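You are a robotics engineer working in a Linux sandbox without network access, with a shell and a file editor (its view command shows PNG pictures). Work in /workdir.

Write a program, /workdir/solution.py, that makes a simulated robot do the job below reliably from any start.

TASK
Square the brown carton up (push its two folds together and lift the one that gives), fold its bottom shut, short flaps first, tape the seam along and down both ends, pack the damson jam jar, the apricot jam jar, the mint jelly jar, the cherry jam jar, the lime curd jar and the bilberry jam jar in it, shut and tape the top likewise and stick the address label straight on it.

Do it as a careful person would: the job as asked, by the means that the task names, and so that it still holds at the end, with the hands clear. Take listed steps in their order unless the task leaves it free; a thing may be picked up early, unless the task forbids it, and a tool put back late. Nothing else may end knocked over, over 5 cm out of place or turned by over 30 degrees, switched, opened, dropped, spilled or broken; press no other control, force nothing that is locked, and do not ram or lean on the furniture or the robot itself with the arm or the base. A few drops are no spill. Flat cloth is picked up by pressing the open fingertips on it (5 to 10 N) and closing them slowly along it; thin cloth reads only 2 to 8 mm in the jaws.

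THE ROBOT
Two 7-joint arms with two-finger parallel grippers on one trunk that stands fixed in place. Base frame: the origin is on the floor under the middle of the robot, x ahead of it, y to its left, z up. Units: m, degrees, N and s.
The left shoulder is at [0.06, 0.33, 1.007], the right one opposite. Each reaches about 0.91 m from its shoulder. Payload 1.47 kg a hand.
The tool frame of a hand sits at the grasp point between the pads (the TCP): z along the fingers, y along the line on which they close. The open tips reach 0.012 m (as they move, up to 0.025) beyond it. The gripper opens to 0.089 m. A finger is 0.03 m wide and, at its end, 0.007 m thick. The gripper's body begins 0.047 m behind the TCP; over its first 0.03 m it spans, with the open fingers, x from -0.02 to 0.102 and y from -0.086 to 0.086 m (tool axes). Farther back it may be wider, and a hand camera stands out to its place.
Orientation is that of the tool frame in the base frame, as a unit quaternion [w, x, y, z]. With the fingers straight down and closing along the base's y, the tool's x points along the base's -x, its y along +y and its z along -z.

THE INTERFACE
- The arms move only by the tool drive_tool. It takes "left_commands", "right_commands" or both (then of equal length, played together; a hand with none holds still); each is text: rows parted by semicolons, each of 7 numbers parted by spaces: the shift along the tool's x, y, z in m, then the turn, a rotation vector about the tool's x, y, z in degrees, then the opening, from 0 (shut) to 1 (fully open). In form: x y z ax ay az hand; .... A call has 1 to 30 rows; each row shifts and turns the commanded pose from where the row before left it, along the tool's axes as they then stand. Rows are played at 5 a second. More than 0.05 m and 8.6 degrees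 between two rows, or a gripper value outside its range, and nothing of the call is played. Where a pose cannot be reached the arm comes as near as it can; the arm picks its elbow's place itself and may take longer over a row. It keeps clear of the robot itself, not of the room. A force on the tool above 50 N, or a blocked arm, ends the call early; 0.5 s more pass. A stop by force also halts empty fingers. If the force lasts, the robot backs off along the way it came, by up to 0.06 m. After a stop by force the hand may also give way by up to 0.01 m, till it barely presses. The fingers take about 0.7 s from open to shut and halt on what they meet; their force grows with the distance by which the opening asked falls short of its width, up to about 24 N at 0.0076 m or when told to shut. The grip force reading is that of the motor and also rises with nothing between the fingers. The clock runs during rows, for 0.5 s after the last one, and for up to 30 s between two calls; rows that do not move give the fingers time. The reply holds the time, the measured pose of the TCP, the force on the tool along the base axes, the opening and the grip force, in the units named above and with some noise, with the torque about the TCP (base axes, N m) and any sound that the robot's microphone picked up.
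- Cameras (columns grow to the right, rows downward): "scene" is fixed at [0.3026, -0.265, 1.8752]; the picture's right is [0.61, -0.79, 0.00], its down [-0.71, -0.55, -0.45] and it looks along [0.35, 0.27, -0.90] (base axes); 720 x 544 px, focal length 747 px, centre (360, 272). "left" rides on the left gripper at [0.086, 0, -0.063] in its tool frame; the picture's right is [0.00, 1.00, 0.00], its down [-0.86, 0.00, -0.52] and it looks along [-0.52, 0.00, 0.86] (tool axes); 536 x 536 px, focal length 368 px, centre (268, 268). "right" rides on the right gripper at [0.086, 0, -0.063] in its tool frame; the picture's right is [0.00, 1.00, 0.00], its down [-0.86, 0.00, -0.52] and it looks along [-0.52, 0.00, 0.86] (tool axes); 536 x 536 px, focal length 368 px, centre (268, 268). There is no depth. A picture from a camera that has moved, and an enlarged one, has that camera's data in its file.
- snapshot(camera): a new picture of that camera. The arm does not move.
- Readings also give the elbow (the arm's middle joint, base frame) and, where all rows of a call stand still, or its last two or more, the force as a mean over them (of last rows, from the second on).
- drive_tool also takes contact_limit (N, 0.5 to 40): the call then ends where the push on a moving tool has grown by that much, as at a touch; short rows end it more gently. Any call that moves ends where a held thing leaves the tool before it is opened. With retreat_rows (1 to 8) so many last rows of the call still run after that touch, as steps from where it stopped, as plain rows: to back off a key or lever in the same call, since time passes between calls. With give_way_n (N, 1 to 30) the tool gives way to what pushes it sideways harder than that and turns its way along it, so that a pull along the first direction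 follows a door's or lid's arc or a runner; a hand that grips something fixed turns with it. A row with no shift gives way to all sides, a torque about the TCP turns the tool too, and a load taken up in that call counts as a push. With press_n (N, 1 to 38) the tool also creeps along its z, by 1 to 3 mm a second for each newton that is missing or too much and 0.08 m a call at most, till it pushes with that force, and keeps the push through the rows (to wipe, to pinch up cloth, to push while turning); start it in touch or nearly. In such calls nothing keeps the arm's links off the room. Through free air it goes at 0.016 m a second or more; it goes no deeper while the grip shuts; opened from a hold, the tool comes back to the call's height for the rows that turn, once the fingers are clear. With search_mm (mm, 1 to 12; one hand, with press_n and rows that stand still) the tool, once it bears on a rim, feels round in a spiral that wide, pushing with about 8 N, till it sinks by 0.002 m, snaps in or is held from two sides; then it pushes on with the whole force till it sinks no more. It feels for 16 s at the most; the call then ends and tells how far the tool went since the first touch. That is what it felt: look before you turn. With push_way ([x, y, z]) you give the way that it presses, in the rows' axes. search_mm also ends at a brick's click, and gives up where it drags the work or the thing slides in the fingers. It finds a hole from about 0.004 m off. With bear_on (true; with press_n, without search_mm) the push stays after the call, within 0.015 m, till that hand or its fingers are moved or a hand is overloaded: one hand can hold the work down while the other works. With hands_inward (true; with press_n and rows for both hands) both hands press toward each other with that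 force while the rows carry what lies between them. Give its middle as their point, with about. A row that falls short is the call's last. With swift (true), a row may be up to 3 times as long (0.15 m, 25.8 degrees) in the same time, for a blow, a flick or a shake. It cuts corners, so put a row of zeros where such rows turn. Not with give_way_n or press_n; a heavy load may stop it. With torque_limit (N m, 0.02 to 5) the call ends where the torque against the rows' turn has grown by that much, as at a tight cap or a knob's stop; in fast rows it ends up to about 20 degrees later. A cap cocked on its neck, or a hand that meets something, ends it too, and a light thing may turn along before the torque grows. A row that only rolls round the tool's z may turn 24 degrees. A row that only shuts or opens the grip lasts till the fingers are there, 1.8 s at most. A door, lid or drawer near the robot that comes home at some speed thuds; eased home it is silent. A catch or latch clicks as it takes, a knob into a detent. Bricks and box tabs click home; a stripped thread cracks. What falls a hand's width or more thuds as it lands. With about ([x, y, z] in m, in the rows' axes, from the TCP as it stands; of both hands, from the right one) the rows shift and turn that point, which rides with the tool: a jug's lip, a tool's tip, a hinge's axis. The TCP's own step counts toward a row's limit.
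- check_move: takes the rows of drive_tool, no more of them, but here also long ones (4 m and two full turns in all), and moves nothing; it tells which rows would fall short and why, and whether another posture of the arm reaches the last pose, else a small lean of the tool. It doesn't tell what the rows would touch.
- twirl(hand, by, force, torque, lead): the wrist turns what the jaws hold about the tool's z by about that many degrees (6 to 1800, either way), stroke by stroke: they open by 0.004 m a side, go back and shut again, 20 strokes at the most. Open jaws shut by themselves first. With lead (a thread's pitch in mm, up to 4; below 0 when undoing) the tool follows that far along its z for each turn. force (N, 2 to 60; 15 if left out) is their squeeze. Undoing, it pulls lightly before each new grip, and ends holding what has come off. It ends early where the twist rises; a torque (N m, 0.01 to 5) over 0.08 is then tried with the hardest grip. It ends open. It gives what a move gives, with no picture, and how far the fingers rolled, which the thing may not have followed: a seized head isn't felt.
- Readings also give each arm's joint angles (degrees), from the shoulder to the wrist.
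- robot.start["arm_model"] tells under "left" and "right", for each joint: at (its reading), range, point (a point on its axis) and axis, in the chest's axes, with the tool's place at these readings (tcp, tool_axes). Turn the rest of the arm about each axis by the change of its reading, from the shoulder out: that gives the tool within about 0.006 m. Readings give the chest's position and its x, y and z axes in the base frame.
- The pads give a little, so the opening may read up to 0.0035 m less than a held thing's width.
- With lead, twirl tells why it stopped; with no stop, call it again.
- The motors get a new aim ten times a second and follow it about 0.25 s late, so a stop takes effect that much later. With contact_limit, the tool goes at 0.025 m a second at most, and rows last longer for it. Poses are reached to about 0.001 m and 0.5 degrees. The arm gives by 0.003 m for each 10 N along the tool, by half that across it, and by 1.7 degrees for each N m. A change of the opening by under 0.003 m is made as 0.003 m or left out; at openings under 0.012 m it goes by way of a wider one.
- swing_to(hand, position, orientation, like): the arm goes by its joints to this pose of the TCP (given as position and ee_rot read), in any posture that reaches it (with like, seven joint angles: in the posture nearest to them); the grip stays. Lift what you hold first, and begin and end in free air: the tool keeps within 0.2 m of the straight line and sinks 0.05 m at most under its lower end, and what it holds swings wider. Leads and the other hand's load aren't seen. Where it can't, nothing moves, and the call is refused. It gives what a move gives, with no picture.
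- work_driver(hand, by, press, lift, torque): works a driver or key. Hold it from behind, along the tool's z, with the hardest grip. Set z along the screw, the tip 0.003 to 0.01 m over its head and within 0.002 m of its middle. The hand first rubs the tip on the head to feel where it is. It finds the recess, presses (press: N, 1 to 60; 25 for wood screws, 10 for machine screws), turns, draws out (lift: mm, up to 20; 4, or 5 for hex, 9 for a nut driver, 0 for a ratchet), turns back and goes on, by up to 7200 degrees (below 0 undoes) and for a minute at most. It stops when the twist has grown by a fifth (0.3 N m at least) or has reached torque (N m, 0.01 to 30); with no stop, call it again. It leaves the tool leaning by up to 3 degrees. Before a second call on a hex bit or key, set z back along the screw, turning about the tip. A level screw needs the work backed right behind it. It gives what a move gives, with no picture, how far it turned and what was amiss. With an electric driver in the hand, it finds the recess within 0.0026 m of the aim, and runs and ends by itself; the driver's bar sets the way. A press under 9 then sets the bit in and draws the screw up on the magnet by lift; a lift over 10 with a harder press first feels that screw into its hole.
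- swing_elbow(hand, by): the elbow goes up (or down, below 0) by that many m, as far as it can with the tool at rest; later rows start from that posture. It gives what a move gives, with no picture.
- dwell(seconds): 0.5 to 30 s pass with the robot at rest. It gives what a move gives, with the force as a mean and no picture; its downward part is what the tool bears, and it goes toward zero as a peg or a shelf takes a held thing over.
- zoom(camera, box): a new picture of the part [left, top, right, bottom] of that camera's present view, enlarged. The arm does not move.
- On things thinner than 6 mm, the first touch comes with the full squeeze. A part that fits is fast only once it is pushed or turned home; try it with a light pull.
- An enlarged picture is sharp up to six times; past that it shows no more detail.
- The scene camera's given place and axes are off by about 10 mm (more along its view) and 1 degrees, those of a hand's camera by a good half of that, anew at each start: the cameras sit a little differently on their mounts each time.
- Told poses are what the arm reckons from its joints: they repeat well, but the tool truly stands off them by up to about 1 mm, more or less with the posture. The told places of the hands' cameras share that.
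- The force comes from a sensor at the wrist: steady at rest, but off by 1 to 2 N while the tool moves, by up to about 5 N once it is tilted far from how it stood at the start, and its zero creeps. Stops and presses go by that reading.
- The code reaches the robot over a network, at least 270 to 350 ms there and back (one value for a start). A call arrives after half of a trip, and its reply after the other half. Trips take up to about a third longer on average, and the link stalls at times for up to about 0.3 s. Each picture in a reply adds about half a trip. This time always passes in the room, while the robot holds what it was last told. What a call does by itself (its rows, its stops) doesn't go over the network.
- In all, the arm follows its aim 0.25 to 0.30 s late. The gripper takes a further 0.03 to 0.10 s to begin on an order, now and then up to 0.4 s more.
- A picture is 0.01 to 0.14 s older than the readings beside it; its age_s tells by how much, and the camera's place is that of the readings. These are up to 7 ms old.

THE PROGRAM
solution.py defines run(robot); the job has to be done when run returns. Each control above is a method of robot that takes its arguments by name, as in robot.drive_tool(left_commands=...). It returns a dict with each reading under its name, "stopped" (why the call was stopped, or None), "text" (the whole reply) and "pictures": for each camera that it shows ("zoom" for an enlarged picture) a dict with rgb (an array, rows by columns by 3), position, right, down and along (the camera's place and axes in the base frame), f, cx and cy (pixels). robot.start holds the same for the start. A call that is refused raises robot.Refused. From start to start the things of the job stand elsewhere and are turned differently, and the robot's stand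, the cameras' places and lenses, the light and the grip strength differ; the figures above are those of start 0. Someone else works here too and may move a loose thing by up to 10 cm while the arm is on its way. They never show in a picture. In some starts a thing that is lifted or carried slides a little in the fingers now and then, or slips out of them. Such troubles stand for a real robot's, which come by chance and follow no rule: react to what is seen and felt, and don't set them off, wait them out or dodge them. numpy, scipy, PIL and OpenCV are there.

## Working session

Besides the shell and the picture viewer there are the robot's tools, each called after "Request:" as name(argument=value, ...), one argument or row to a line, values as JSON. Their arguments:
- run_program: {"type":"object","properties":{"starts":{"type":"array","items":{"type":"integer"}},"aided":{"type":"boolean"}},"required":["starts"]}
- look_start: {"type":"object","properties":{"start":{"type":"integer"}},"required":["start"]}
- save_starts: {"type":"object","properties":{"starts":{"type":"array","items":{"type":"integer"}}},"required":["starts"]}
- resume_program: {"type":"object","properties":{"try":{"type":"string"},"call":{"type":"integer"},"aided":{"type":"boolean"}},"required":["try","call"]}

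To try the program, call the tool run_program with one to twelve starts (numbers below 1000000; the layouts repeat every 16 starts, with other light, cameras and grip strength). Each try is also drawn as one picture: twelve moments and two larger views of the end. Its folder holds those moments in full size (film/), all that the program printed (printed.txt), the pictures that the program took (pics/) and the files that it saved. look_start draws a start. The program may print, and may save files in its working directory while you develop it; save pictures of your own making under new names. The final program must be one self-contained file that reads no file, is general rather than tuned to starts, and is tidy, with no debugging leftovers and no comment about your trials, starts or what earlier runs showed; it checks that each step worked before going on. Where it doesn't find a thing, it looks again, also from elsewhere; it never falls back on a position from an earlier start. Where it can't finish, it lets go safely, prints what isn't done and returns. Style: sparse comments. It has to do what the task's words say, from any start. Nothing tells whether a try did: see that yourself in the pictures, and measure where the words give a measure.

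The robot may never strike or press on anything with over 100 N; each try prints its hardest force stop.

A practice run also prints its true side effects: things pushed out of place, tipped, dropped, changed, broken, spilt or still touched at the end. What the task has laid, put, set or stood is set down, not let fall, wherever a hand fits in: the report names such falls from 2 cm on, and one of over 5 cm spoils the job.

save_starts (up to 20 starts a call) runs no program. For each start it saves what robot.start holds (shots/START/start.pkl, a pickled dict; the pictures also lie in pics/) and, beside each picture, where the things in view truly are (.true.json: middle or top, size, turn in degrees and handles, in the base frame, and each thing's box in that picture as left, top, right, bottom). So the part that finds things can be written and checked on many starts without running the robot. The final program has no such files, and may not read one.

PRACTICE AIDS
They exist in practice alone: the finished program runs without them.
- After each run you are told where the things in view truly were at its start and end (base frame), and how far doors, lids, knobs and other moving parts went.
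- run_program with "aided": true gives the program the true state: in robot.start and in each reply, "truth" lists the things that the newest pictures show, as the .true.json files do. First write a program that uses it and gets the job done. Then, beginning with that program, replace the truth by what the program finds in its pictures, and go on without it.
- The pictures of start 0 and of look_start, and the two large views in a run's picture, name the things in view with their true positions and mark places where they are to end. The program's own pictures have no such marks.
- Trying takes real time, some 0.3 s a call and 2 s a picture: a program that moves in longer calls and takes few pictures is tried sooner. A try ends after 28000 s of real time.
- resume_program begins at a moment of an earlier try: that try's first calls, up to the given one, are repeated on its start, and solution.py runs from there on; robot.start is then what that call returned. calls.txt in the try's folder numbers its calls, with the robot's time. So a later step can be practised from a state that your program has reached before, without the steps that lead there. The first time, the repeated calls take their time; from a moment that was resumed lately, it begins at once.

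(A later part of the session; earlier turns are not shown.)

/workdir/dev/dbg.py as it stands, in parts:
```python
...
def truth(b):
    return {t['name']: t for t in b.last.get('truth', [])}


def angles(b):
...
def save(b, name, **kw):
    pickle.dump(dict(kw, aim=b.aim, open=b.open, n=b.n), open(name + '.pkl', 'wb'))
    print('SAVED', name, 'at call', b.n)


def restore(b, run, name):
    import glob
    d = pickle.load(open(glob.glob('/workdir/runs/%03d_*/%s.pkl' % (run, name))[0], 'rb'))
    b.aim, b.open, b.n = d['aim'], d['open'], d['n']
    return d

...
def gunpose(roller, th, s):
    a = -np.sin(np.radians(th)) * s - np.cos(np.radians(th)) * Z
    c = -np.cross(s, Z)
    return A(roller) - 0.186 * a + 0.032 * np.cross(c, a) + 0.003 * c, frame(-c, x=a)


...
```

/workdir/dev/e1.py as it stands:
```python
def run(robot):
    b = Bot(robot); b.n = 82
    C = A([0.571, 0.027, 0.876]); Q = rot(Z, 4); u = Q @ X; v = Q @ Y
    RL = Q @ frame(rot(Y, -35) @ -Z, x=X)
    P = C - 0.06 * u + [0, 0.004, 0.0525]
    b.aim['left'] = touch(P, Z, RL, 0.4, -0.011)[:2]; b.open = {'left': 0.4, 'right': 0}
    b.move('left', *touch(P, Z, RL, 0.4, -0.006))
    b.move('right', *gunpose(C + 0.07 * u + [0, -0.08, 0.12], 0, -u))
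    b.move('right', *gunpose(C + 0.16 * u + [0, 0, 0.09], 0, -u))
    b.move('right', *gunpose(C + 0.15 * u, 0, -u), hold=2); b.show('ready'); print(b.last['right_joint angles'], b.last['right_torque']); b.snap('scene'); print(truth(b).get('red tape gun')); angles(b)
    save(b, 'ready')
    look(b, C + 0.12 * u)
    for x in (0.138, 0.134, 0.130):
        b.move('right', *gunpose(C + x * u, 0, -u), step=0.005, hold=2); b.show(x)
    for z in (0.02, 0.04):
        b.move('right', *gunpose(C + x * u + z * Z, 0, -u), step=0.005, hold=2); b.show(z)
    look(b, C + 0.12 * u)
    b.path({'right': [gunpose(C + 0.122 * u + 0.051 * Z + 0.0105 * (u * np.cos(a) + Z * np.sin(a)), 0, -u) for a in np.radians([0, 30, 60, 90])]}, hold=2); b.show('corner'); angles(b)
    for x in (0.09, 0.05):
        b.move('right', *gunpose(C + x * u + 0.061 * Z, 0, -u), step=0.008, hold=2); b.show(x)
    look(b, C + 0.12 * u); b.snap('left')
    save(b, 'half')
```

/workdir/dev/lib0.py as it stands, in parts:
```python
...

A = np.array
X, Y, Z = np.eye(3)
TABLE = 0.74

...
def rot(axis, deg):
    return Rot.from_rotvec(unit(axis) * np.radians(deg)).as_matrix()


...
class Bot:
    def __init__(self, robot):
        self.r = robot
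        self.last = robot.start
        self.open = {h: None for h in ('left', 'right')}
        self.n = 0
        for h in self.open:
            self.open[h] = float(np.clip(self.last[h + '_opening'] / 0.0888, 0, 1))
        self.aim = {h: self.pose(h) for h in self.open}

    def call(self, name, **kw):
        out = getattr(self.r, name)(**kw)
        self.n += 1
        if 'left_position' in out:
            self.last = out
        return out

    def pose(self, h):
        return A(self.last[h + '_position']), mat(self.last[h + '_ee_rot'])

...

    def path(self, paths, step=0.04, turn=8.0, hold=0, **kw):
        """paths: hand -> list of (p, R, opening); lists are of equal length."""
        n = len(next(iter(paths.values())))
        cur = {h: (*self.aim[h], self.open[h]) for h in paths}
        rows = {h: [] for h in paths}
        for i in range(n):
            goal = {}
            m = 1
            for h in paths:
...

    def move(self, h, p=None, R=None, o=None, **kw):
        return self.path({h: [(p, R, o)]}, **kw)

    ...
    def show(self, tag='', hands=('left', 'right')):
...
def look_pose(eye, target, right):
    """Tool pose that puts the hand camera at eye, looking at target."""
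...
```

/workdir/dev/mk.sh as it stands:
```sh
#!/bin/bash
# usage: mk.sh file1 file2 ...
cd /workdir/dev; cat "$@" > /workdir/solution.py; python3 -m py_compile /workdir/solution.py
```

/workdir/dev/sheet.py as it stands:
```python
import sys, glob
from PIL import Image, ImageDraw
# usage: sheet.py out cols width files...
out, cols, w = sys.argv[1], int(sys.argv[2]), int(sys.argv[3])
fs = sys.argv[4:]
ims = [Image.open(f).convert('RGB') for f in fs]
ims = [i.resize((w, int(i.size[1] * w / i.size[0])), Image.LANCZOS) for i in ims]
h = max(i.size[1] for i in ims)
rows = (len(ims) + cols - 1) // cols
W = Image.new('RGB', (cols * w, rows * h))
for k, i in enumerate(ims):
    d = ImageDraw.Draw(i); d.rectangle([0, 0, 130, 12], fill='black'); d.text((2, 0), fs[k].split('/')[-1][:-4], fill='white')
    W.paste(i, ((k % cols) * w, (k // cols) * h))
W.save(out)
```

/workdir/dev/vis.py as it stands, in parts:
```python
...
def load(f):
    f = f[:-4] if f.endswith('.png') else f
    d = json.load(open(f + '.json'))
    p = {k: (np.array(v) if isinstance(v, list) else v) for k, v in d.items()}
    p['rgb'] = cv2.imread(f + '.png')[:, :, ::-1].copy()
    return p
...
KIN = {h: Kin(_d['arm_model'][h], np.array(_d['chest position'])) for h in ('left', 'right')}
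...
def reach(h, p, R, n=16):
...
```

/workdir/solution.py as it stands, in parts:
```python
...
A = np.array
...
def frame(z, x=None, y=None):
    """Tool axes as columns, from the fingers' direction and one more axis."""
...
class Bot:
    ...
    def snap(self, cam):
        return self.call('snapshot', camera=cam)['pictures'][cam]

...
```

```bash
cd /workdir/dev; cat > e2.py <<'EOF'
def run(robot):
    print(robot.start['text'])
    b = Bot(robot)
    b.snap('scene')
EOF
cp ../solution.py /tmp/keep.py; cat > /tmp/t.py <<'EOF'
exec(open('vis.py').read()); exec(open('dbg.py').read())
k=KIN['right']
reach('right',[0.61,-0.293,1.108],gunpose([0,0,0],0,-X)[1])
reach('right',[0.585,-0.402,1.075],frame(-Z,x=X))
R0=frame(-Z,x=X); R1=gunpose([0,0,0],0,-X)[1]; print(R1, Rot.from_matrix(R0.T@R1).as_rotvec())
for t in np.linspace(0,1,6):
    R=R0@Rot.from_rotvec(t*Rot.from_matrix(R0.T@R1).as_rotvec()).as_matrix()
    p=A([0.585,-0.402,1.075])*(1-t)+t*A([0.673,-0.05,1.18]); print(t,R[:,2],p); reach('right',p,R,6)
EOF
python3 /tmp/t.py
```

```text
   right [-52.  34.  39.  90.  64.  97.  64.] margin 81 elbow [ 0.209 -0.466  1.226] wrist [ 0.542 -0.54   1.141]
   right [-24.  29.   1.  89.  78. 110.  60.] margin 68 elbow [ 0.232 -0.406  1.237] wrist [ 0.544 -0.54   1.146]
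   right [  22.   99. -107.   92. -137.  152.  127.] margin 19 elbow [ 0.349 -0.265  0.974] wrist [ 0.55  -0.54   1.062]
   right [-5. 10. -3. 86.  1. 83. -8.] margin 89 elbow [ 0.164 -0.342  1.286] wrist [ 0.51  -0.391  1.322]
   right [-39.  12.  36.  86.  -7.  84.  -3.] margin 89 elbow [ 0.161 -0.372  1.284] wrist [ 0.509 -0.398  1.322]
   right [ 26.  13. -40.  86.   8.  84. -14.] margin 89 elbow [ 0.169 -0.313  1.283] wrist [ 0.511 -0.384  1.322]
   right [-61.  20.  66.  86. -19.  86.   5.] margin 89 elbow [ 0.161 -0.413  1.274] wrist [ 0.509 -0.408  1.322]
   right [ 50.  26. -75.  85.  25.  88. -25.] margin 88 elbow [ 0.189 -0.256  1.265] wrist [ 0.516 -0.37   1.322]
[[ 0. -1.  0.]
 [ 0.  0.  1.]
 [-1.  0.  0.]] [ 1.209 -1.209  1.209]
0.0 [ 0.  0. -1.] [ 0.585 -0.402  1.075]
   right [-22.  11.  17.  86.  -3.  83.  -6.] margin 89 elbow [ 0.162 -0.356  1.285] wrist [ 0.509 -0.394  1.322]
   right [-61.  20.  66.  86. -19.  86.   5.] margin 89 elbow [ 0.161 -0.413  1.274] wrist [ 0.509 -0.408  1.322]
   right [ 50.  26. -75.  85.  25.  88. -25.] margin 88 elbow [ 0.189 -0.256  1.265] wrist [ 0.516 -0.37   1.322]
0.2 [-0.206  0.264 -0.942] [ 0.603 -0.332  1.096]
   right [-25.  32.  31.  56.   0. 108.  18.] margin 59 elbow [ 0.246 -0.386  1.232] wrist [ 0.579 -0.404  1.343]
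   right [ 17.  35. -45.  53.  36. 115.  -1.] margin 56 elbow [ 0.262 -0.308  1.225] wrist [ 0.582 -0.38   1.349]
0.4 [-0.319  0.539 -0.779] [ 0.62  -0.261  1.117]
   right none
0.6000000000000001 [-0.319  0.779 -0.539] [ 0.638 -0.191  1.138]
   right [-19.  57.  49.  29.  19. 113.  68.] margin 32 elbow [ 0.322 -0.379  1.14 ] wrist [ 0.646 -0.412  1.271]
   right [  -2.   78. -147.   27. -142.  139.   83.] margin 28 elbow [ 0.336 -0.366  1.112] wrist [ 0.653 -0.421  1.254]
   right [ -7.  56.  -4.  22.  63. 122.  62.] margin 25 elbow [ 0.33  -0.366  1.128] wrist [ 0.644 -0.408  1.277]
0.8 [-0.206  0.942 -0.264] [ 0.655 -0.12   1.159]
   right [-25.  44.  42.  60.  47.  90.  72.] margin 63 elbow [ 0.284 -0.395  1.192] wrist [ 0.632 -0.367  1.231]
   right [  1.  39.  -9.  58.  78. 106.  66.] margin 61 elbow [ 0.285 -0.333  1.202] wrist [ 0.633 -0.365  1.239]
   right [  19.   93. -130.   61. -142.  136.  109.] margin 25 elbow [ 0.351 -0.27   1.027] wrist [ 0.645 -0.377  1.185]
1.0 [-0.  1. -0.] [ 0.673 -0.05   1.18 ]
   right [-24.  36.  41.  78.  72.  72.  74.] margin 81 elbow [ 0.259 -0.379  1.223] wrist [ 0.6   -0.297  1.201]
   right [ 8. 30. -7. 78. 94. 89. 72.] margin 81 elbow [ 0.251 -0.309  1.234] wrist [ 0.601 -0.297  1.203]
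```

```bash
cd /workdir/dev; python3 - <<'EOF'
s=open('lib0.py').read()
a=s.index("    def path(self"); e=s.index("    def move(self")
s=s[:a]+'''    def stretch(self, h, p, R):
        return p - 0.247 * R[:, 2] - self.shoulder[h]

    def spread(self, paths, step, turn):
        """Cuts the way into single rows, drawing the wrist in where a turn would carry it out of reach."""
        poses = {h: [(*self.aim[h], self.open[h])] for h in paths}
        for goals in zip(*paths.values()):
            legs, m = {}, 1
            for h, g in zip(paths, goals):
                a = poses[h][-1]
                g = [x if y is None else y for x, y in zip(a, tuple(g) + (None,) * 3)]
                rv = Rot.from_matrix(a[1].T @ g[1]).as_rotvec()
                legs[h] = a, g, rv
                m = max(m, int(np.ceil(max(norm(g[0] - a[0]) / step, np.degrees(norm(rv)) / turn) - 1e-6)))
            for h, (a, g, rv) in legs.items():
                most = max(0.675, norm(self.stretch(h, *a[:2])), norm(self.stretch(h, *g[:2])))
                for t in np.arange(1, m + 1) / m:
                    p, R = a[0] + t * (g[0] - a[0]), a[1] @ Rot.from_rotvec(t * rv).as_matrix()
                    w = self.stretch(h, p, R)
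                    poses[h].append((p - w * max(0, 1 - most / norm(w)), R, a[2] + t * (g[2] - a[2])))
        return poses

    def path(self, paths, step=0.04, turn=8.0, hold=0, **kw):
        """paths: hand -> list of (p, R, opening); lists are of equal length."""
        poses = self.spread(paths, step, turn)
        rows = {}
        for h, P in poses.items():
            P += [P[-1]] * hold
            rows[h] = [' '.join('%.5f' % v for v in (*(a[1].T @ (c[0] - a[0])), *Rot.from_matrix(a[1].T @ c[1]).as_rotvec(degrees=True), c[2])) for a, c in zip(P, P[1:])]
        total = len(rows[h])
        for s in range(0, total, 30):
            out = self.call('drive_tool', **{h + '_commands': ';'.join(rows[h][s:s + 30]) for h in paths}, **kw)
            short = 'out of reach' in out['text']
            free = out['stopped'] or short or 'press_n' in kw or 'give_way_n' in kw
            for h, P in poses.items():
                p, R, self.open[h] = P[min(s + 30, total)]
                self.aim[h] = self.pose(h) if free else (p, R)
            if short or out['stopped'] and 'passed its limit' in out['text']:
                self.show('HARD')
                raise SystemExit
            if out['stopped'] or short:
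                break
        return out

'''+s[e:]
s=s.replace("A = np.array\n","A = np.array\nnorm = np.linalg.norm\n")
s=s.replace("        self.n = 0\n","        self.n = 0\n        self.shoulder = {h: A(self.last['chest position']) + [0.06, s * 0.33, 0] for h, s in (('left', 1), ('right', -1))}\n")
open('lib0.py','w').write(s)
EOF
python3 - <<'EOF'
import pickle,numpy as np
for s in range(0,16,2):
    d=pickle.load(open('/workdir/shots/%d/start.pkl'%s,'rb'))
    print(d['chest position'], d['arm_model']['left']['point'][1], d['arm_model']['right']['point'][1], d['left_position'], d['right_position'])
EOF
./mk.sh lib0.py dbg.py e1.py
```

```text
[-0.0, 0.0001, 1.007] [0.06, 0.33, 0.0] [0.06, -0.33, 0.0] [0.3973, 0.2379, 1.0766] [0.388, -0.5597, 1.0859]
[0.0001, -0.0001, 1.0069] [0.06, 0.33, 0.0] [0.06, -0.33, 0.0] [0.3616, 0.1509, 1.1032] [0.3718, -0.1224, 1.0682]
[-0.0, 0.0, 1.007] [0.06, 0.33, 0.0] [0.06, -0.33, 0.0] [0.4479, 0.1177, 1.0364] [0.3227, -0.6326, 1.1034]
[-0.0001, -0.0001, 1.007] [0.06, 0.33, 0.0] [0.06, -0.33, 0.0] [0.5658, 0.3128, 1.0243] [0.3726, -0.1209, 1.1077]
[0.0001, -0.0, 1.0069] [0.06, 0.33, 0.0] [0.06, -0.33, 0.0] [0.356, 0.1636, 1.1051] [0.4265, -0.1804, 1.0787]
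[-0.0001, 0.0001, 1.0071] [0.06, 0.33, 0.0] [0.06, -0.33, 0.0] [0.4321, 0.1654, 1.0367] [0.4127, -0.2102, 1.0238]
[-0.0001, -0.0, 1.0069] [0.06, 0.33, 0.0] [0.06, -0.33, 0.0] [0.353, 0.1695, 1.1061] [0.44, -0.1441, 1.0327]
[0.0, 0.0001, 1.0068] [0.06, 0.33, 0.0] [0.06, -0.33, 0.0] [0.4618, 0.2696, 0.9987] [0.4161, -0.2031, 1.0742]
```

Request:
resume_program(
  try="runs/021_start7",
  call=82,
  aided=true,
)

```text
start 7: the program ran to its end; ended at 181 s after 3 calls; force stops 0; side effects: jam carton back bottom is still touched; jam carton front bottom is still touched; parcel gun is still touched; picture: runs/023_start7/film.png
truly, at the start (base frame, m): damson jam jar middle [0.458, 0.333, 0.772], turned 129.0 degrees; brown carton inside top [0.56, 0.085, 0.828], turned -90.0 degrees; apricot jam jar middle [0.779, 0.159, 0.772], turned -10.0 degrees; mint jelly jar middle [0.763, 0.256, 0.772], turned -133.0 degrees; cherry jam jar middle [0.784, -0.215, 0.772], turned -85.0 degrees; lime curd jar middle [0.489, -0.253, 0.772], turned 7.0 degrees; bilberry jam jar middle [0.695, -0.262, 0.772], turned -99.0 degrees; address label middle [0.63, 0.385, 0.816], turned -90.0 degrees; brown carton left bottom flap middle [0.515, 0.12, 0.749], turned to 0.0 degrees (shut 90.0, open 0.0); brown carton back bottom flap middle [0.511, -0.085, 0.752], turned to 0.0 degrees (shut 90.0, open 0.0); brown carton front bottom flap middle [0.511, 0.085, 0.742], turned to 0.0 degrees (shut 90.0, open 0.0); brown carton left wall middle [0.605, 0.12, 0.749], turned to 2.0 degrees (shut 90.0, open 0.0); brown carton back wall middle [0.605, -0.085, 0.752], turned to 178.0 degrees (shut 90.0, open 0.0); label feeder middle [0.656, 0.385, 0.777], turned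 -90.0 degrees; brown carton left top flap middle [0.695, 0.12, 0.749], turned to 0.0 degrees (shut 90.0, open 0.0)
truly, at the end (base frame, m): brown carton middle [0.578, -0.059, 0.876], turned 4.0 degrees; damson jam jar middle [0.458, 0.333, 0.772], turned 129.0 degrees; brown carton inside top [0.571, 0.027, 0.921], turned 4.0 degrees; apricot jam jar middle [0.779, 0.159, 0.772], turned -10.0 degrees; mint jelly jar middle [0.763, 0.256, 0.772], turned -133.0 degrees; cherry jam jar middle [0.784, -0.215, 0.772], turned -85.0 degrees; lime curd jar middle [0.489, -0.253, 0.772], turned 7.0 degrees; bilberry jam jar middle [0.695, -0.262, 0.772], turned -99.0 degrees; address label middle [0.63, 0.385, 0.816], turned -90.0 degrees; brown carton left bottom flap middle [0.49, 0.023, 0.923], turned to 90.0 degrees (shut 90.0, open 0.0); red tape gun middle [0.759, 0.025, 1.119], turned 77.0 degrees; brown carton back bottom flap middle [0.563, 0.071, 0.927], turned to 90.3 degrees (shut 90.0, open 0.0); brown carton front bottom flap middle [0.575, -0.016, 0.927], turned to 90.3 degrees (shut 90.0, open 0.0); brown carton back wall middle [0.559, 0.114, 0.876], turned to 88.3 degrees (shut 90.0, open 0.0); brown carton right bottom flap middle [0.647, 0.032, 0.923], turned to 90.0 degrees (shut 90.0, open 0.0); brown carton back top flap middle [0.559, 0.114, 0.783], turned to -0.5 degrees (shut 90.0, open 0.0)
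truly, parts that move: brown carton left bottom flap turns from 90 (shut) to 0 (open) degrees: 0 at the start, 0 to 90 on the way, 90 at the end; brown carton back bottom flap turns from 90 (shut) to 0 (open) degrees: 0 at the start, 0 to 90.3 on the way, 90.3 at the end; brown carton front bottom flap turns from 90 (shut) to 0 (open) degrees: 0 at the start, 0 to 90.3 on the way, 90.3 at the end; brown carton left wall turns from 90 (shut) to 0 (open) degrees: 2 at the start, 2 to 91.7 on the way, 91.7 at the end; brown carton back wall turns from 90 (shut) to 0 (open) degrees: 178 at the start, 88.3 to 178 on the way, 88.3 at the end; brown carton left top flap turns from 90 (shut) to 0 (open) degrees: 0 at the start, 0 to 0 on the way, 0 at the end; brown carton right bottom flap turns from 90 (shut) to 0 (open) degrees: 90 at the start, 90 to 90 on the way, 90 at the end; brown carton back top flap turns from 90 (shut) to 0 (open) degrees: -0.5 at the start, -0.5 to -0.5 on the way, -0.5 at the end
[85 t=181] HARD | L 0.501 0.025 0.957 e(1.4 -1.5 7.0) F(-1.7 1.1 14.9) o=36.0 | R 0.743 0.017 1.159 e(0.0 0.0 0.0) F(0.3 -3.1 -6.4) o=22.1 right hand out of reach, approached as far as the arm can: row 4 (row 4: the arm is stretched; short by 0.029 m and 0.0 degrees)
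```

```bash
cd /workdir/dev
sed -i "s/gunpose(C + 0.16 \* u + \[0, 0, 0.09\], 0, -u)/gunpose(C + 0.15 * u + [0, 0, 0.07], 15, -u)/; s/gunpose(C + 0.15 \* u, 0, -u)/gunpose(C + 0.145 * u, 3, -u)/; s/, 0, -u), step/, 3, -u), step/; s/np.sin(a)), 0, -u)/np.sin(a)), 3, -u)/" e1.py; ./mk.sh lib0.py dbg.py e1.py
```

```text
(no output)
```

Request:
resume_program(
  try="runs/021_start7",
  call=82,
  aided=true,
)

```text
start 7: the program ran to its end; ended at 201 s after 20 calls; force stops 0; side effects: jam carton back bottom is still touched; jam carton front bottom is still touched; parcel gun is still touched; picture: runs/024_start7/film.png
truly, at the start (base frame, m): damson jam jar middle [0.458, 0.333, 0.772], turned 129.0 degrees; brown carton inside top [0.56, 0.085, 0.828], turned -90.0 degrees; apricot jam jar middle [0.779, 0.159, 0.772], turned -10.0 degrees; mint jelly jar middle [0.763, 0.256, 0.772], turned -133.0 degrees; cherry jam jar middle [0.784, -0.215, 0.772], turned -85.0 degrees; lime curd jar middle [0.489, -0.253, 0.772], turned 7.0 degrees; bilberry jam jar middle [0.695, -0.262, 0.772], turned -99.0 degrees; address label middle [0.63, 0.385, 0.816], turned -90.0 degrees; brown carton left bottom flap middle [0.515, 0.12, 0.749], turned to 0.0 degrees (shut 90.0, open 0.0); brown carton back bottom flap middle [0.511, -0.085, 0.752], turned to 0.0 degrees (shut 90.0, open 0.0); brown carton front bottom flap middle [0.511, 0.085, 0.742], turned to 0.0 degrees (shut 90.0, open 0.0); brown carton left wall middle [0.605, 0.12, 0.749], turned to 2.0 degrees (shut 90.0, open 0.0); brown carton back wall middle [0.605, -0.085, 0.752], turned to 178.0 degrees (shut 90.0, open 0.0); label feeder middle [0.656, 0.385, 0.777],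 turned -90.0 degrees; brown carton left top flap middle [0.695, 0.12, 0.749], turned to 0.0 degrees (shut 90.0, open 0.0)
truly, at the end (base frame, m): brown carton middle [0.578, -0.059, 0.876], turned 4.0 degrees; damson jam jar middle [0.458, 0.333, 0.772], turned 129.0 degrees; brown carton inside top [0.571, 0.027, 0.921], turned 4.0 degrees; apricot jam jar middle [0.779, 0.159, 0.772], turned -10.0 degrees; mint jelly jar middle [0.763, 0.256, 0.772], turned -133.0 degrees; cherry jam jar middle [0.784, -0.215, 0.772], turned -85.0 degrees; lime curd jar middle [0.489, -0.253, 0.772], turned 7.0 degrees; bilberry jam jar middle [0.695, -0.262, 0.772], turned -99.0 degrees; address label middle [0.63, 0.385, 0.816], turned -90.0 degrees; brown carton left bottom flap middle [0.49, 0.023, 0.923], turned to 90.0 degrees (shut 90.0, open 0.0); red tape gun middle [0.663, 0.037, 1.085], turned 15.0 degrees; brown carton back bottom flap middle [0.563, 0.071, 0.927], turned to 90.3 degrees (shut 90.0, open 0.0); brown carton front bottom flap middle [0.574, -0.016, 0.927], turned to 90.3 degrees (shut 90.0, open 0.0); brown carton back wall middle [0.559, 0.114, 0.876], turned to 88.3 degrees (shut 90.0, open 0.0); brown carton right bottom flap middle [0.647, 0.032, 0.923], turned to 90.0 degrees (shut 90.0, open 0.0); brown carton back top flap middle [0.559, 0.114, 0.783], turned to -0.5 degrees (shut 90.0, open 0.0)
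truly, parts that move: brown carton left bottom flap turns from 90 (shut) to 0 (open) degrees: 0 at the start, 0 to 90 on the way, 90 at the end; brown carton back bottom flap turns from 90 (shut) to 0 (open) degrees: 0 at the start, 0 to 90.3 on the way, 90.3 at the end; brown carton front bottom flap turns from 90 (shut) to 0 (open) degrees: 0 at the start, 0 to 90.3 on the way, 90.3 at the end; brown carton left wall turns from 90 (shut) to 0 (open) degrees: 2 at the start, 2 to 91.7 on the way, 91.7 at the end; brown carton back wall turns from 90 (shut) to 0 (open) degrees: 178 at the start, 88.3 to 178 on the way, 88.3 at the end; brown carton left top flap turns from 90 (shut) to 0 (open) degrees: 0 at the start, 0 to 0 on the way, 0 at the end; brown carton right bottom flap turns from 90 (shut) to 0 (open) degrees: 90 at the start, 90 to 90 on the way, 90 at the end; brown carton back top flap turns from 90 (shut) to 0 (open) degrees: -0.4 at the start, -0.5 to -0.4 on the way, -0.5 at the end
[86 t=182] ready | L 0.501 0.025 0.957 e(1.4 -1.3 7.0) F(-1.5 0.9 14.4) o=36.0 | R 0.738 0.035 1.065 e(0.2 -0.5 1.1) F(0.9 -3.2 -6.2) o=22.1
[14.8, 61.5, -11.9, 44.7, 101.6, 87.9, 71.5] [0.26, 0.15, 0.01]
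{'name': 'red tape gun', 'centre': [0.757, 0.043, 1.024], 'size': [0.307, 0.125, 0.058], 'yaw': 15.0, 'tilt': 91, 'foot_top_z': [0.867, 1.181], 'handles': [[0.735, 0.041, 1.117]]}
      Bb=90 Bw=88 Fb=90 Lb=90 Lw=92 Rb=90 root [0.578, -0.059, 0.876] yaw 4.0 tilt 90
SAVED ready at call 87
[90 t=185] 0.138 | L 0.501 0.025 0.957 e(1.4 -1.3 7.0) F(-1.5 0.9 14.3) o=36.0 | R 0.731 0.035 1.065 e(-0.0 -0.7 1.5) F(0.4 -3.2 -6.2) o=22.1
[91 t=187] 0.134 | L 0.501 0.025 0.957 e(1.4 -1.4 7.0) F(-1.6 1.1 14.4) o=36.0 | R 0.727 0.035 1.065 e(-0.1 0.1 1.3) F(0.8 -3.1 -6.1) o=22.1
[92 t=188] 0.13 | L 0.501 0.025 0.957 e(1.4 -1.4 7.0) F(-1.7 0.9 14.5) o=36.0 | R 0.724 0.034 1.065 e(0.8 -0.7 1.6) F(3.4 -3.3 -6.2) o=22.1
[93 t=190] 0.02 | L 0.501 0.025 0.957 e(1.4 -1.4 7.0) F(-1.7 0.9 14.5) o=36.0 | R 0.724 0.035 1.085 e(0.8 -0.0 1.5) F(3.6 -2.9 -6.1) o=22.1
[94 t=192] 0.04 | L 0.501 0.025 0.957 e(1.4 -1.4 7.0) F(-1.7 0.9 14.5) o=36.0 | R 0.724 0.034 1.105 e(0.9 -0.4 1.3) F(3.2 -2.8 -6.3) o=22.1
[97 t=195] corner | L 0.501 0.025 0.957 e(1.4 -1.4 7.0) F(-1.5 0.9 14.5) o=36.0 | R 0.716 0.034 1.126 e(0.8 -0.5 1.2) F(0.4 -3.0 -6.1) o=22.1
      Bb=90 Bt=-0 Bw=88 Fb=90 Lb=90 Rb=90 root [0.578, -0.059, 0.876] yaw 4.0 tilt 90
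[98 t=198] 0.09 | L 0.501 0.025 0.957 e(1.4 -1.4 7.0) F(-1.4 0.9 14.4) o=36.0 | R 0.684 0.032 1.125 e(0.5 -0.1 1.1) F(0.3 -3.1 -6.0) o=22.1
[99 t=200] 0.05 | L 0.501 0.025 0.957 e(1.4 -1.4 7.0) F(-1.4 0.9 14.4) o=36.0 | R 0.644 0.029 1.125 e(0.3 -0.3 0.8) F(0.4 -3.2 -6.0) o=22.1
SAVED half at call 102
```

```bash
cd /workdir; ls runs/024_start7/pics/*.png; python3 dev/sheet.py tmp/a.png 2 640 runs/024_start7/pics/*zoom.png runs/024_start7/pics/*left.png
```

```text
runs/024_start7/pics/124_scene.png
runs/024_start7/pics/125_scene.png
runs/024_start7/pics/126_zoom.png
runs/024_start7/pics/132_scene.png
runs/024_start7/pics/133_zoom.png
runs/024_start7/pics/137_scene.png
runs/024_start7/pics/138_zoom.png
runs/024_start7/pics/139_left.png
```

View /workdir/tmp/a.png

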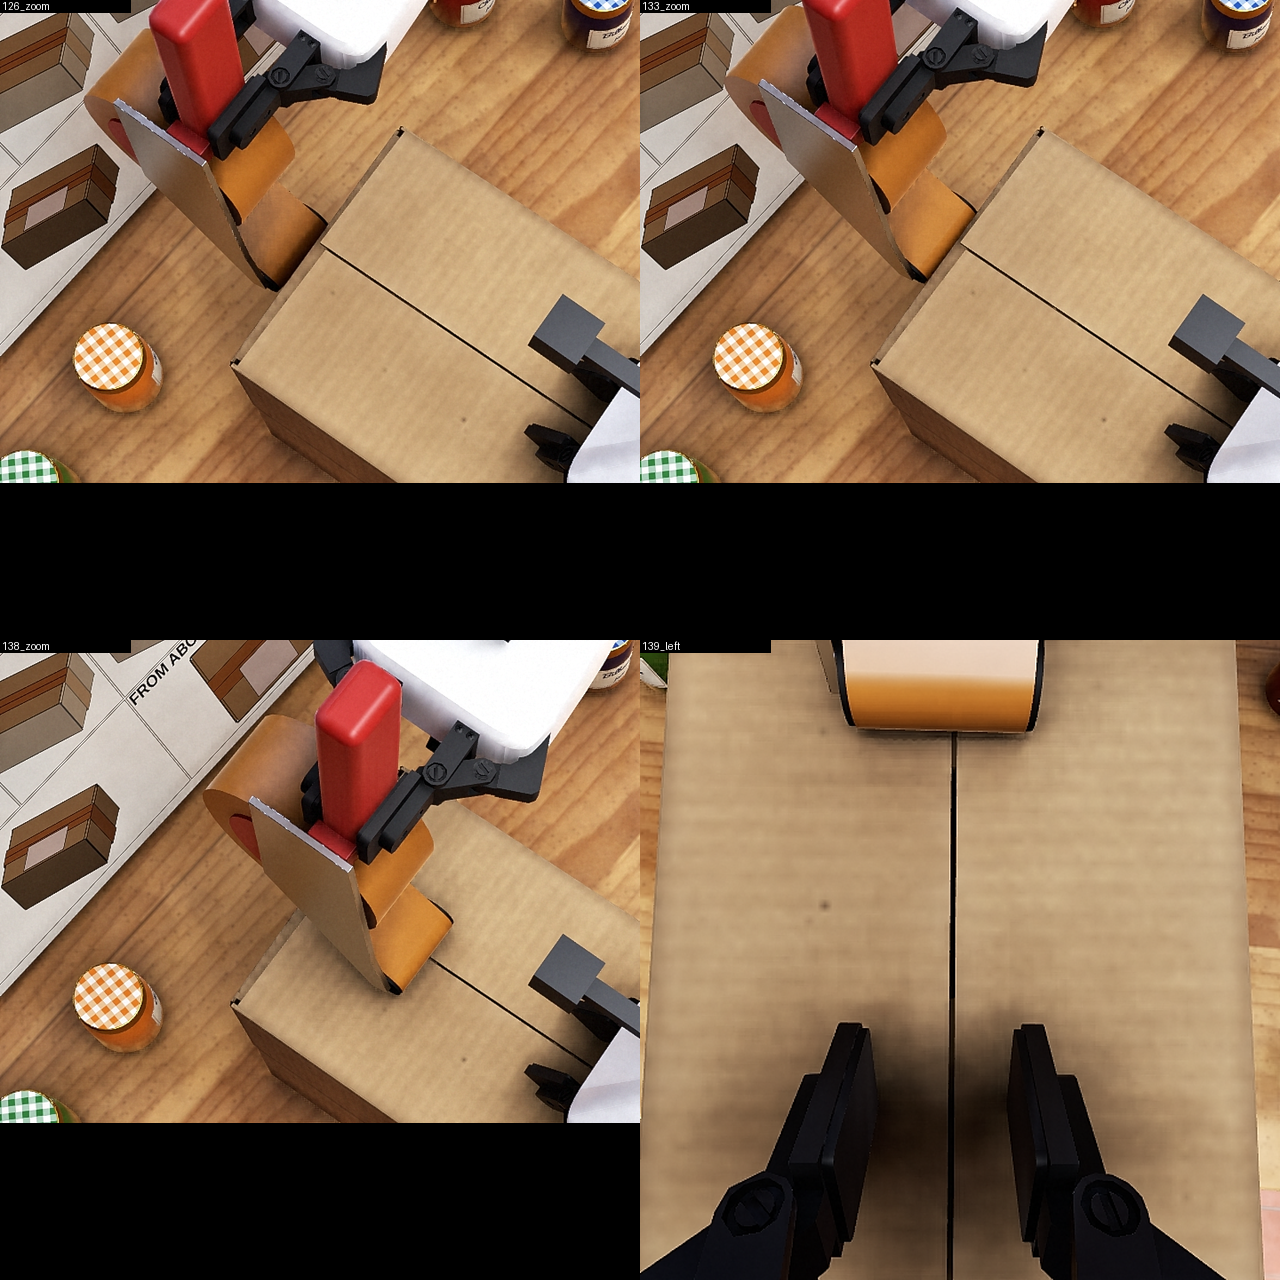

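```bash
cd /workdir/dev; cat > e1.py <<'EOF'
def run(robot):
    b = Bot(robot); restore(b, 24, 'half')
    C = A([0.571, 0.027, 0.876]); Q = rot(Z, 4); u = Q @ X; v = Q @ Y
    b.move('right', *gunpose(C + 0.05 * u + 0.04 * Z, 3, -u), step=0.004, contact_limit=4); b.show('touch', ['right'])
    z = 0.061 + b.aim['right'][0][2] - gunpose(C + 0.05 * u + 0.061 * Z, 3, -u)[0][2]; print(z)
    b.move('right', *gunpose(C + 0.05 * u + (z - 0.003) * Z, 3, -u), hold=2); b.show('press', ['right'])
    p, R = b.aim['left']
    b.path({'left': [(p + [-0.03, 0, 0.06],), (p + [0, 0.2, 0.1],), look_pose(C + [0.1, 0.22, 0.16], C + [0.06, 0, 0.05], -X)]}); b.show('off'); angles(b)
    b.snap('left')
    for x in (0.02, -0.02):
        b.move('right', *gunpose(C + x * u + (z - 0.003) * Z, 3, -u), step=0.008, hold=2); b.show(x, ['right']); angles(b)
    b.snap('left')
    b.move('right', *gunpose(C + x * u + (z - 0.003) * Z, 45, -u), hold=2); b.show(x, ['right']); angles(b)
    b.snap('left')
    b.move('right', *gunpose(C - 0.05 * u + (z - 0.003) * Z, 45, -u), step=0.008, hold=2); b.show(x, ['right']); angles(b)
    b.snap('left')
    save(b, 'mid', z=z)
EOF
./mk.sh lib0.py dbg.py e1.py
```

```text
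(no output)
```

Request:
resume_program(
  try="runs/024_start7",
  call=102,
  aided=true,
)

```text
start 7: the program ran to its end; ended at 221 s after 11 calls; force stops 0; side effects: parcel gun is still touched; picture: runs/025_start7/film.png
truly, at the start (base frame, m): damson jam jar middle [0.458, 0.333, 0.772], turned 129.0 degrees; brown carton inside top [0.56, 0.085, 0.828], turned -90.0 degrees; apricot jam jar middle [0.779, 0.159, 0.772], turned -10.0 degrees; mint jelly jar middle [0.763, 0.256, 0.772], turned -133.0 degrees; cherry jam jar middle [0.784, -0.215, 0.772], turned -85.0 degrees; lime curd jar middle [0.489, -0.253, 0.772], turned 7.0 degrees; bilberry jam jar middle [0.695, -0.262, 0.772], turned -99.0 degrees; address label middle [0.63, 0.385, 0.816], turned -90.0 degrees; brown carton left bottom flap middle [0.515, 0.12, 0.749], turned to 0.0 degrees (shut 90.0, open 0.0); brown carton back bottom flap middle [0.511, -0.085, 0.752], turned to 0.0 degrees (shut 90.0, open 0.0); brown carton front bottom flap middle [0.511, 0.085, 0.742], turned to 0.0 degrees (shut 90.0, open 0.0); brown carton left wall middle [0.605, 0.12, 0.749], turned to 2.0 degrees (shut 90.0, open 0.0); brown carton back wall middle [0.605, -0.085, 0.752], turned to 178.0 degrees (shut 90.0, open 0.0); label feeder middle [0.656, 0.385, 0.777], turned -90.0 degrees; brown carton left top flap middle [0.695, 0.12, 0.749], turned to 0.0 degrees (shut 90.0, open 0.0)
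truly, at the end (base frame, m): brown carton middle [0.578, -0.058, 0.876], turned 4.0 degrees; damson jam jar middle [0.458, 0.333, 0.772], turned 129.0 degrees; brown carton inside top [0.571, 0.029, 0.921], turned 4.0 degrees; apricot jam jar middle [0.779, 0.159, 0.772], turned -10.0 degrees; mint jelly jar middle [0.763, 0.256, 0.772], turned -133.0 degrees; cherry jam jar middle [0.784, -0.215, 0.772], turned -85.0 degrees; lime curd jar middle [0.489, -0.253, 0.772], turned 7.0 degrees; bilberry jam jar middle [0.695, -0.262, 0.772], turned -99.0 degrees; address label middle [0.63, 0.385, 0.816], turned -90.0 degrees; red tape gun middle [0.454, 0.021, 1.074], turned 2.0 degrees; brown carton back wall middle [0.559, 0.115, 0.876], turned to 88.3 degrees (shut 90.0, open 0.0); brown carton back bottom flap middle [0.562, 0.072, 0.927], turned to 90.3 degrees (shut 90.0, open 0.0); brown carton right bottom flap middle [0.647, 0.034, 0.923], turned to 90.0 degrees (shut 90.0, open 0.0); brown carton right wall middle [0.69, 0.038, 0.876], turned to 91.7 degrees (shut 90.0, open 0.0); brown carton left bottom flap middle [0.49, 0.024, 0.923], turned to 90.0 degrees (shut 90.0, open 0.0); brown carton front bottom flap middle [0.574, -0.014, 0.927], turned to 90.2 degrees (shut 90.0, open 0.0)
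truly, parts that move: brown carton left bottom flap turns from 90 (shut) to 0 (open) degrees: 0 at the start, 0 to 90 on the way, 90 at the end; brown carton back bottom flap turns from 90 (shut) to 0 (open) degrees: 0 at the start, 0 to 90.3 on the way, 90.3 at the end; brown carton front bottom flap turns from 90 (shut) to 0 (open) degrees: 0 at the start, 0 to 90.3 on the way, 90.2 at the end; brown carton left wall turns from 90 (shut) to 0 (open) degrees: 2 at the start, 2 to 91.7 on the way, 91.7 at the end; brown carton back wall turns from 90 (shut) to 0 (open) degrees: 178 at the start, 88.3 to 178 on the way, 88.3 at the end; brown carton left top flap turns from 90 (shut) to 0 (open) degrees: 0 at the start, 0 to 0 on the way, 0 at the end; brown carton right bottom flap turns from 90 (shut) to 0 (open) degrees: 90 at the start, 89.7 to 90 on the way, 90 at the end; brown carton back top flap turns from 90 (shut) to 0 (open) degrees: 0.4 at the start, 0.4 to 0.4 on the way, 0.4 at the end
[103 t=203] touch | R 0.643 0.029 1.125 e(0.0 0.0 0.0) F(0.8 -3.1 -3.4) o=22.1 STOP heard: rip
0.061880155935874814
[104 t=204] press | R 0.644 0.029 1.125 e(0.5 0.3 2.6) F(0.6 -3.6 1.2) o=22.1
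[105 t=210] off | L 0.655 0.178 0.965 e(0.2 -0.1 8.7) F(-2.1 0.0 0.8) o=34.8 | R 0.644 0.030 1.125 e(0.4 0.7 2.6) F(0.4 -3.3 1.3) o=22.1
      Bb=90 Bt=0 Bw=88 Fb=90 Rb=90 Rt=-0 root [0.578, -0.058, 0.876] yaw 4.0 tilt 90
[107 t=212] 0.02 | R 0.614 0.027 1.125 e(0.9 -0.2 3.0) F(1.6 -3.5 2.2) o=22.1 heard: rip
      Bb=90 Bt=0 Bw=88 Fb=90 Rb=90 Rw=92 root [0.578, -0.058, 0.876] yaw 4.0 tilt 90
[108 t=214] -0.02 | R 0.574 0.025 1.125 e(0.8 0.4 2.9) F(1.4 -3.5 1.9) o=22.1 heard: rip
      Bb=90 Bt=0 Bw=88 Fb=90 Rb=90 Rw=92 root [0.578, -0.058, 0.876] yaw 4.0 tilt 90
[110 t=217] -0.02 | R 0.444 0.015 1.090 e(0.9 -0.0 1.0) F(1.0 -3.5 0.3) o=22.1
      Bb=90 Bw=88 Fb=90 Lb=90 Rb=90 Rw=92 root [0.578, -0.058, 0.876] yaw 4.0 tilt 90
[112 t=220] -0.02 | R 0.413 0.013 1.090 e(0.4 -0.3 0.8) F(1.4 -3.2 1.2) o=22.1 heard: rip
      Bb=90 Bw=88 Fb=90 Lb=90 Rb=90 Rw=92 root [0.578, -0.058, 0.876] yaw 4.0 tilt 90
SAVED mid at call 113
```

```bash
cd /workdir; python3 dev/sheet.py tmp/a.png 2 536 runs/025_start7/pics/*left.png
```

```text
(no output)
```

View /workdir/tmp/a.png

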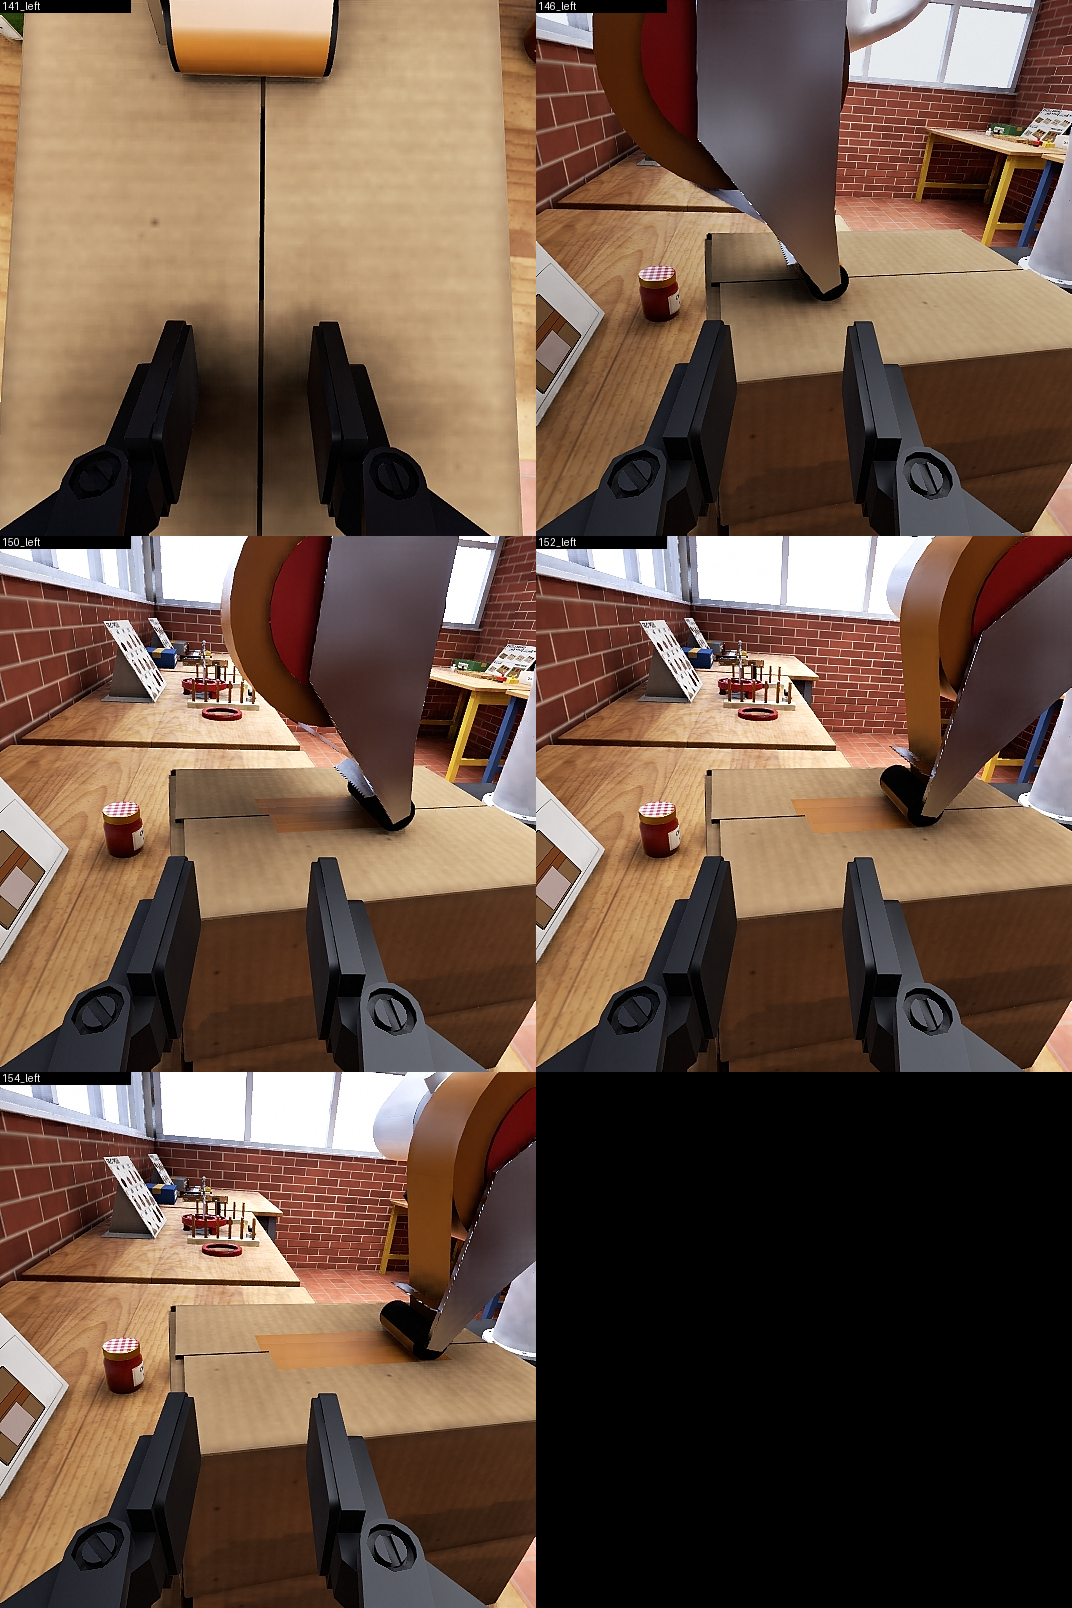

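```bash
cd /workdir/dev
cat > e1.py <<'EOF'
def run(robot):
    b = Bot(robot); restore(b, 24, 'ready')
    C = A([0.571, 0.027, 0.876]); Q = rot(Z, 4); u = Q @ X; v = Q @ Y
    for x in (0.132, 0.129, 0.126, 0.123, 0.120, 0.117, 0.114):
        out = b.move('right', *gunpose(C + x * u, 3, -u), step=0.005, hold=2); b.show(x, ['right']); print(out['right_torque'])
        if 'rip' in out['text']: break
    b.move('right', *gunpose(C + x * u + 0.02 * Z, 3, -u), step=0.005, hold=2); b.show('up')
    b.snap('scene'); print(truth(b).get('red tape gun')); angles(b)
    save(b, 'up', x=x)
EOF
./mk.sh lib0.py dbg.py e1.py
```

```text
(no output)
```

Request:
resume_program(
  try="runs/024_start7",
  call=87,
  aided=true,
)

```text
start 7: the program ran to its end; ended at 187 s after 3 calls; force stops 0; side effects: jam carton back bottom is still touched; jam carton front bottom is still touched; parcel gun is still touched; picture: runs/026_start7/film.png
truly, at the start (base frame, m): damson jam jar middle [0.458, 0.333, 0.772], turned 129.0 degrees; brown carton inside top [0.56, 0.085, 0.828], turned -90.0 degrees; apricot jam jar middle [0.779, 0.159, 0.772], turned -10.0 degrees; mint jelly jar middle [0.763, 0.256, 0.772], turned -133.0 degrees; cherry jam jar middle [0.784, -0.215, 0.772], turned -85.0 degrees; lime curd jar middle [0.489, -0.253, 0.772], turned 7.0 degrees; bilberry jam jar middle [0.695, -0.262, 0.772], turned -99.0 degrees; address label middle [0.63, 0.385, 0.816], turned -90.0 degrees; brown carton left bottom flap middle [0.515, 0.12, 0.749], turned to 0.0 degrees (shut 90.0, open 0.0); brown carton back bottom flap middle [0.511, -0.085, 0.752], turned to 0.0 degrees (shut 90.0, open 0.0); brown carton front bottom flap middle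 [0.511, 0.085, 0.742], turned to 0.0 degrees (shut 90.0, open 0.0); brown carton left wall middle [0.605, 0.12, 0.749], turned to 2.0 degrees (shut 90.0, open 0.0); brown carton back wall middle [0.605, -0.085, 0.752], turned to 178.0 degrees (shut 90.0, open 0.0); label feeder middle [0.656, 0.385, 0.777], turned -90.0 degrees; brown carton left top flap middle [0.695, 0.12, 0.749], turned to 0.0 degrees (shut 90.0, open 0.0)
truly, at the end (base frame, m): brown carton middle [0.578, -0.059, 0.876], turned 4.0 degrees; damson jam jar middle [0.458, 0.333, 0.772], turned 129.0 degrees; brown carton inside top [0.571, 0.028, 0.921], turned 4.0 degrees; apricot jam jar middle [0.779, 0.159, 0.772], turned -10.0 degrees; mint jelly jar middle [0.763, 0.256, 0.772], turned -133.0 degrees; cherry jam jar middle [0.784, -0.215, 0.772], turned -85.0 degrees; lime curd jar middle [0.489, -0.253, 0.772], turned 7.0 degrees; bilberry jam jar middle [0.695, -0.262, 0.772], turned -99.0 degrees; address label middle [0.63, 0.385, 0.816], turned -90.0 degrees; brown carton left bottom flap middle [0.49, 0.023, 0.923], turned to 90.0 degrees (shut 90.0, open 0.0); red tape gun middle [0.745, 0.043, 1.044], turned 13.0 degrees; brown carton back bottom flap middle [0.563, 0.071, 0.927], turned to 90.3 degrees (shut 90.0, open 0.0); brown carton front bottom flap middle [0.574, -0.016, 0.927], turned to 90.3 degrees (shut 90.0, open 0.0); brown carton back wall middle [0.559, 0.114, 0.876], turned to 88.3 degrees (shut 90.0, open 0.0); brown carton right bottom flap middle [0.647, 0.032, 0.923], turned to 90.0 degrees (shut 90.0, open 0.0); brown carton back top flap middle [0.559, 0.114, 0.783], turned to -0.4 degrees (shut 90.0, open 0.0)
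truly, parts that move: brown carton left bottom flap turns from 90 (shut) to 0 (open) degrees: 0 at the start, 0 to 90 on the way, 90 at the end; brown carton back bottom flap turns from 90 (shut) to 0 (open) degrees: 0 at the start, 0 to 90.3 on the way, 90.3 at the end; brown carton front bottom flap turns from 90 (shut) to 0 (open) degrees: 0 at the start, 0 to 90.3 on the way, 90.3 at the end; brown carton left wall turns from 90 (shut) to 0 (open) degrees: 2 at the start, 2 to 91.7 on the way, 91.7 at the end; brown carton back wall turns from 90 (shut) to 0 (open) degrees: 178 at the start, 88.3 to 178 on the way, 88.3 at the end; brown carton left top flap turns from 90 (shut) to 0 (open) degrees: 0 at the start, 0 to 0 on the way, 0 at the end; brown carton right bottom flap turns from 90 (shut) to 0 (open) degrees: 90 at the start, 90 to 90 on the way, 90 at the end; brown carton back top flap turns from 90 (shut) to 0 (open) degrees: -0.4 at the start, -0.4 to -0.4 on the way, -0.4 at the end
[88 t=184] 0.132 | R 0.726 0.035 1.065 e(0.7 -0.2 1.2) F(2.0 -3.2 -6.0) o=22.1
[0.26, -0.14, 0.03]
[89 t=187] up | L 0.501 0.025 0.957 e(1.6 -1.1 6.9) F(-1.5 0.9 14.4) o=36.0 | R 0.726 0.035 1.084 e(0.9 -0.1 0.9) F(1.7 -3.1 -6.2) o=22.1
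{'name': 'red tape gun', 'centre': [0.745, 0.043, 1.044], 'size': [0.307, 0.125, 0.058], 'yaw': 13.0, 'tilt': 91, 'foot_top_z': [0.887, 1.202], 'handles': [[0.723, 0.041, 1.136]]}
      Bb=90 Bt=-0 Bw=88 Fb=90 Lb=90 Rb=90 root [0.578, -0.059, 0.876] yaw 4.0 tilt 90
SAVED up at call 90
```

```bash
cd /workdir/dev; sed -i "s/if 'rip' in/if 'heard: rip' in/" e1.py; ./mk.sh lib0.py dbg.py e1.py
```

```text
(no output)
```

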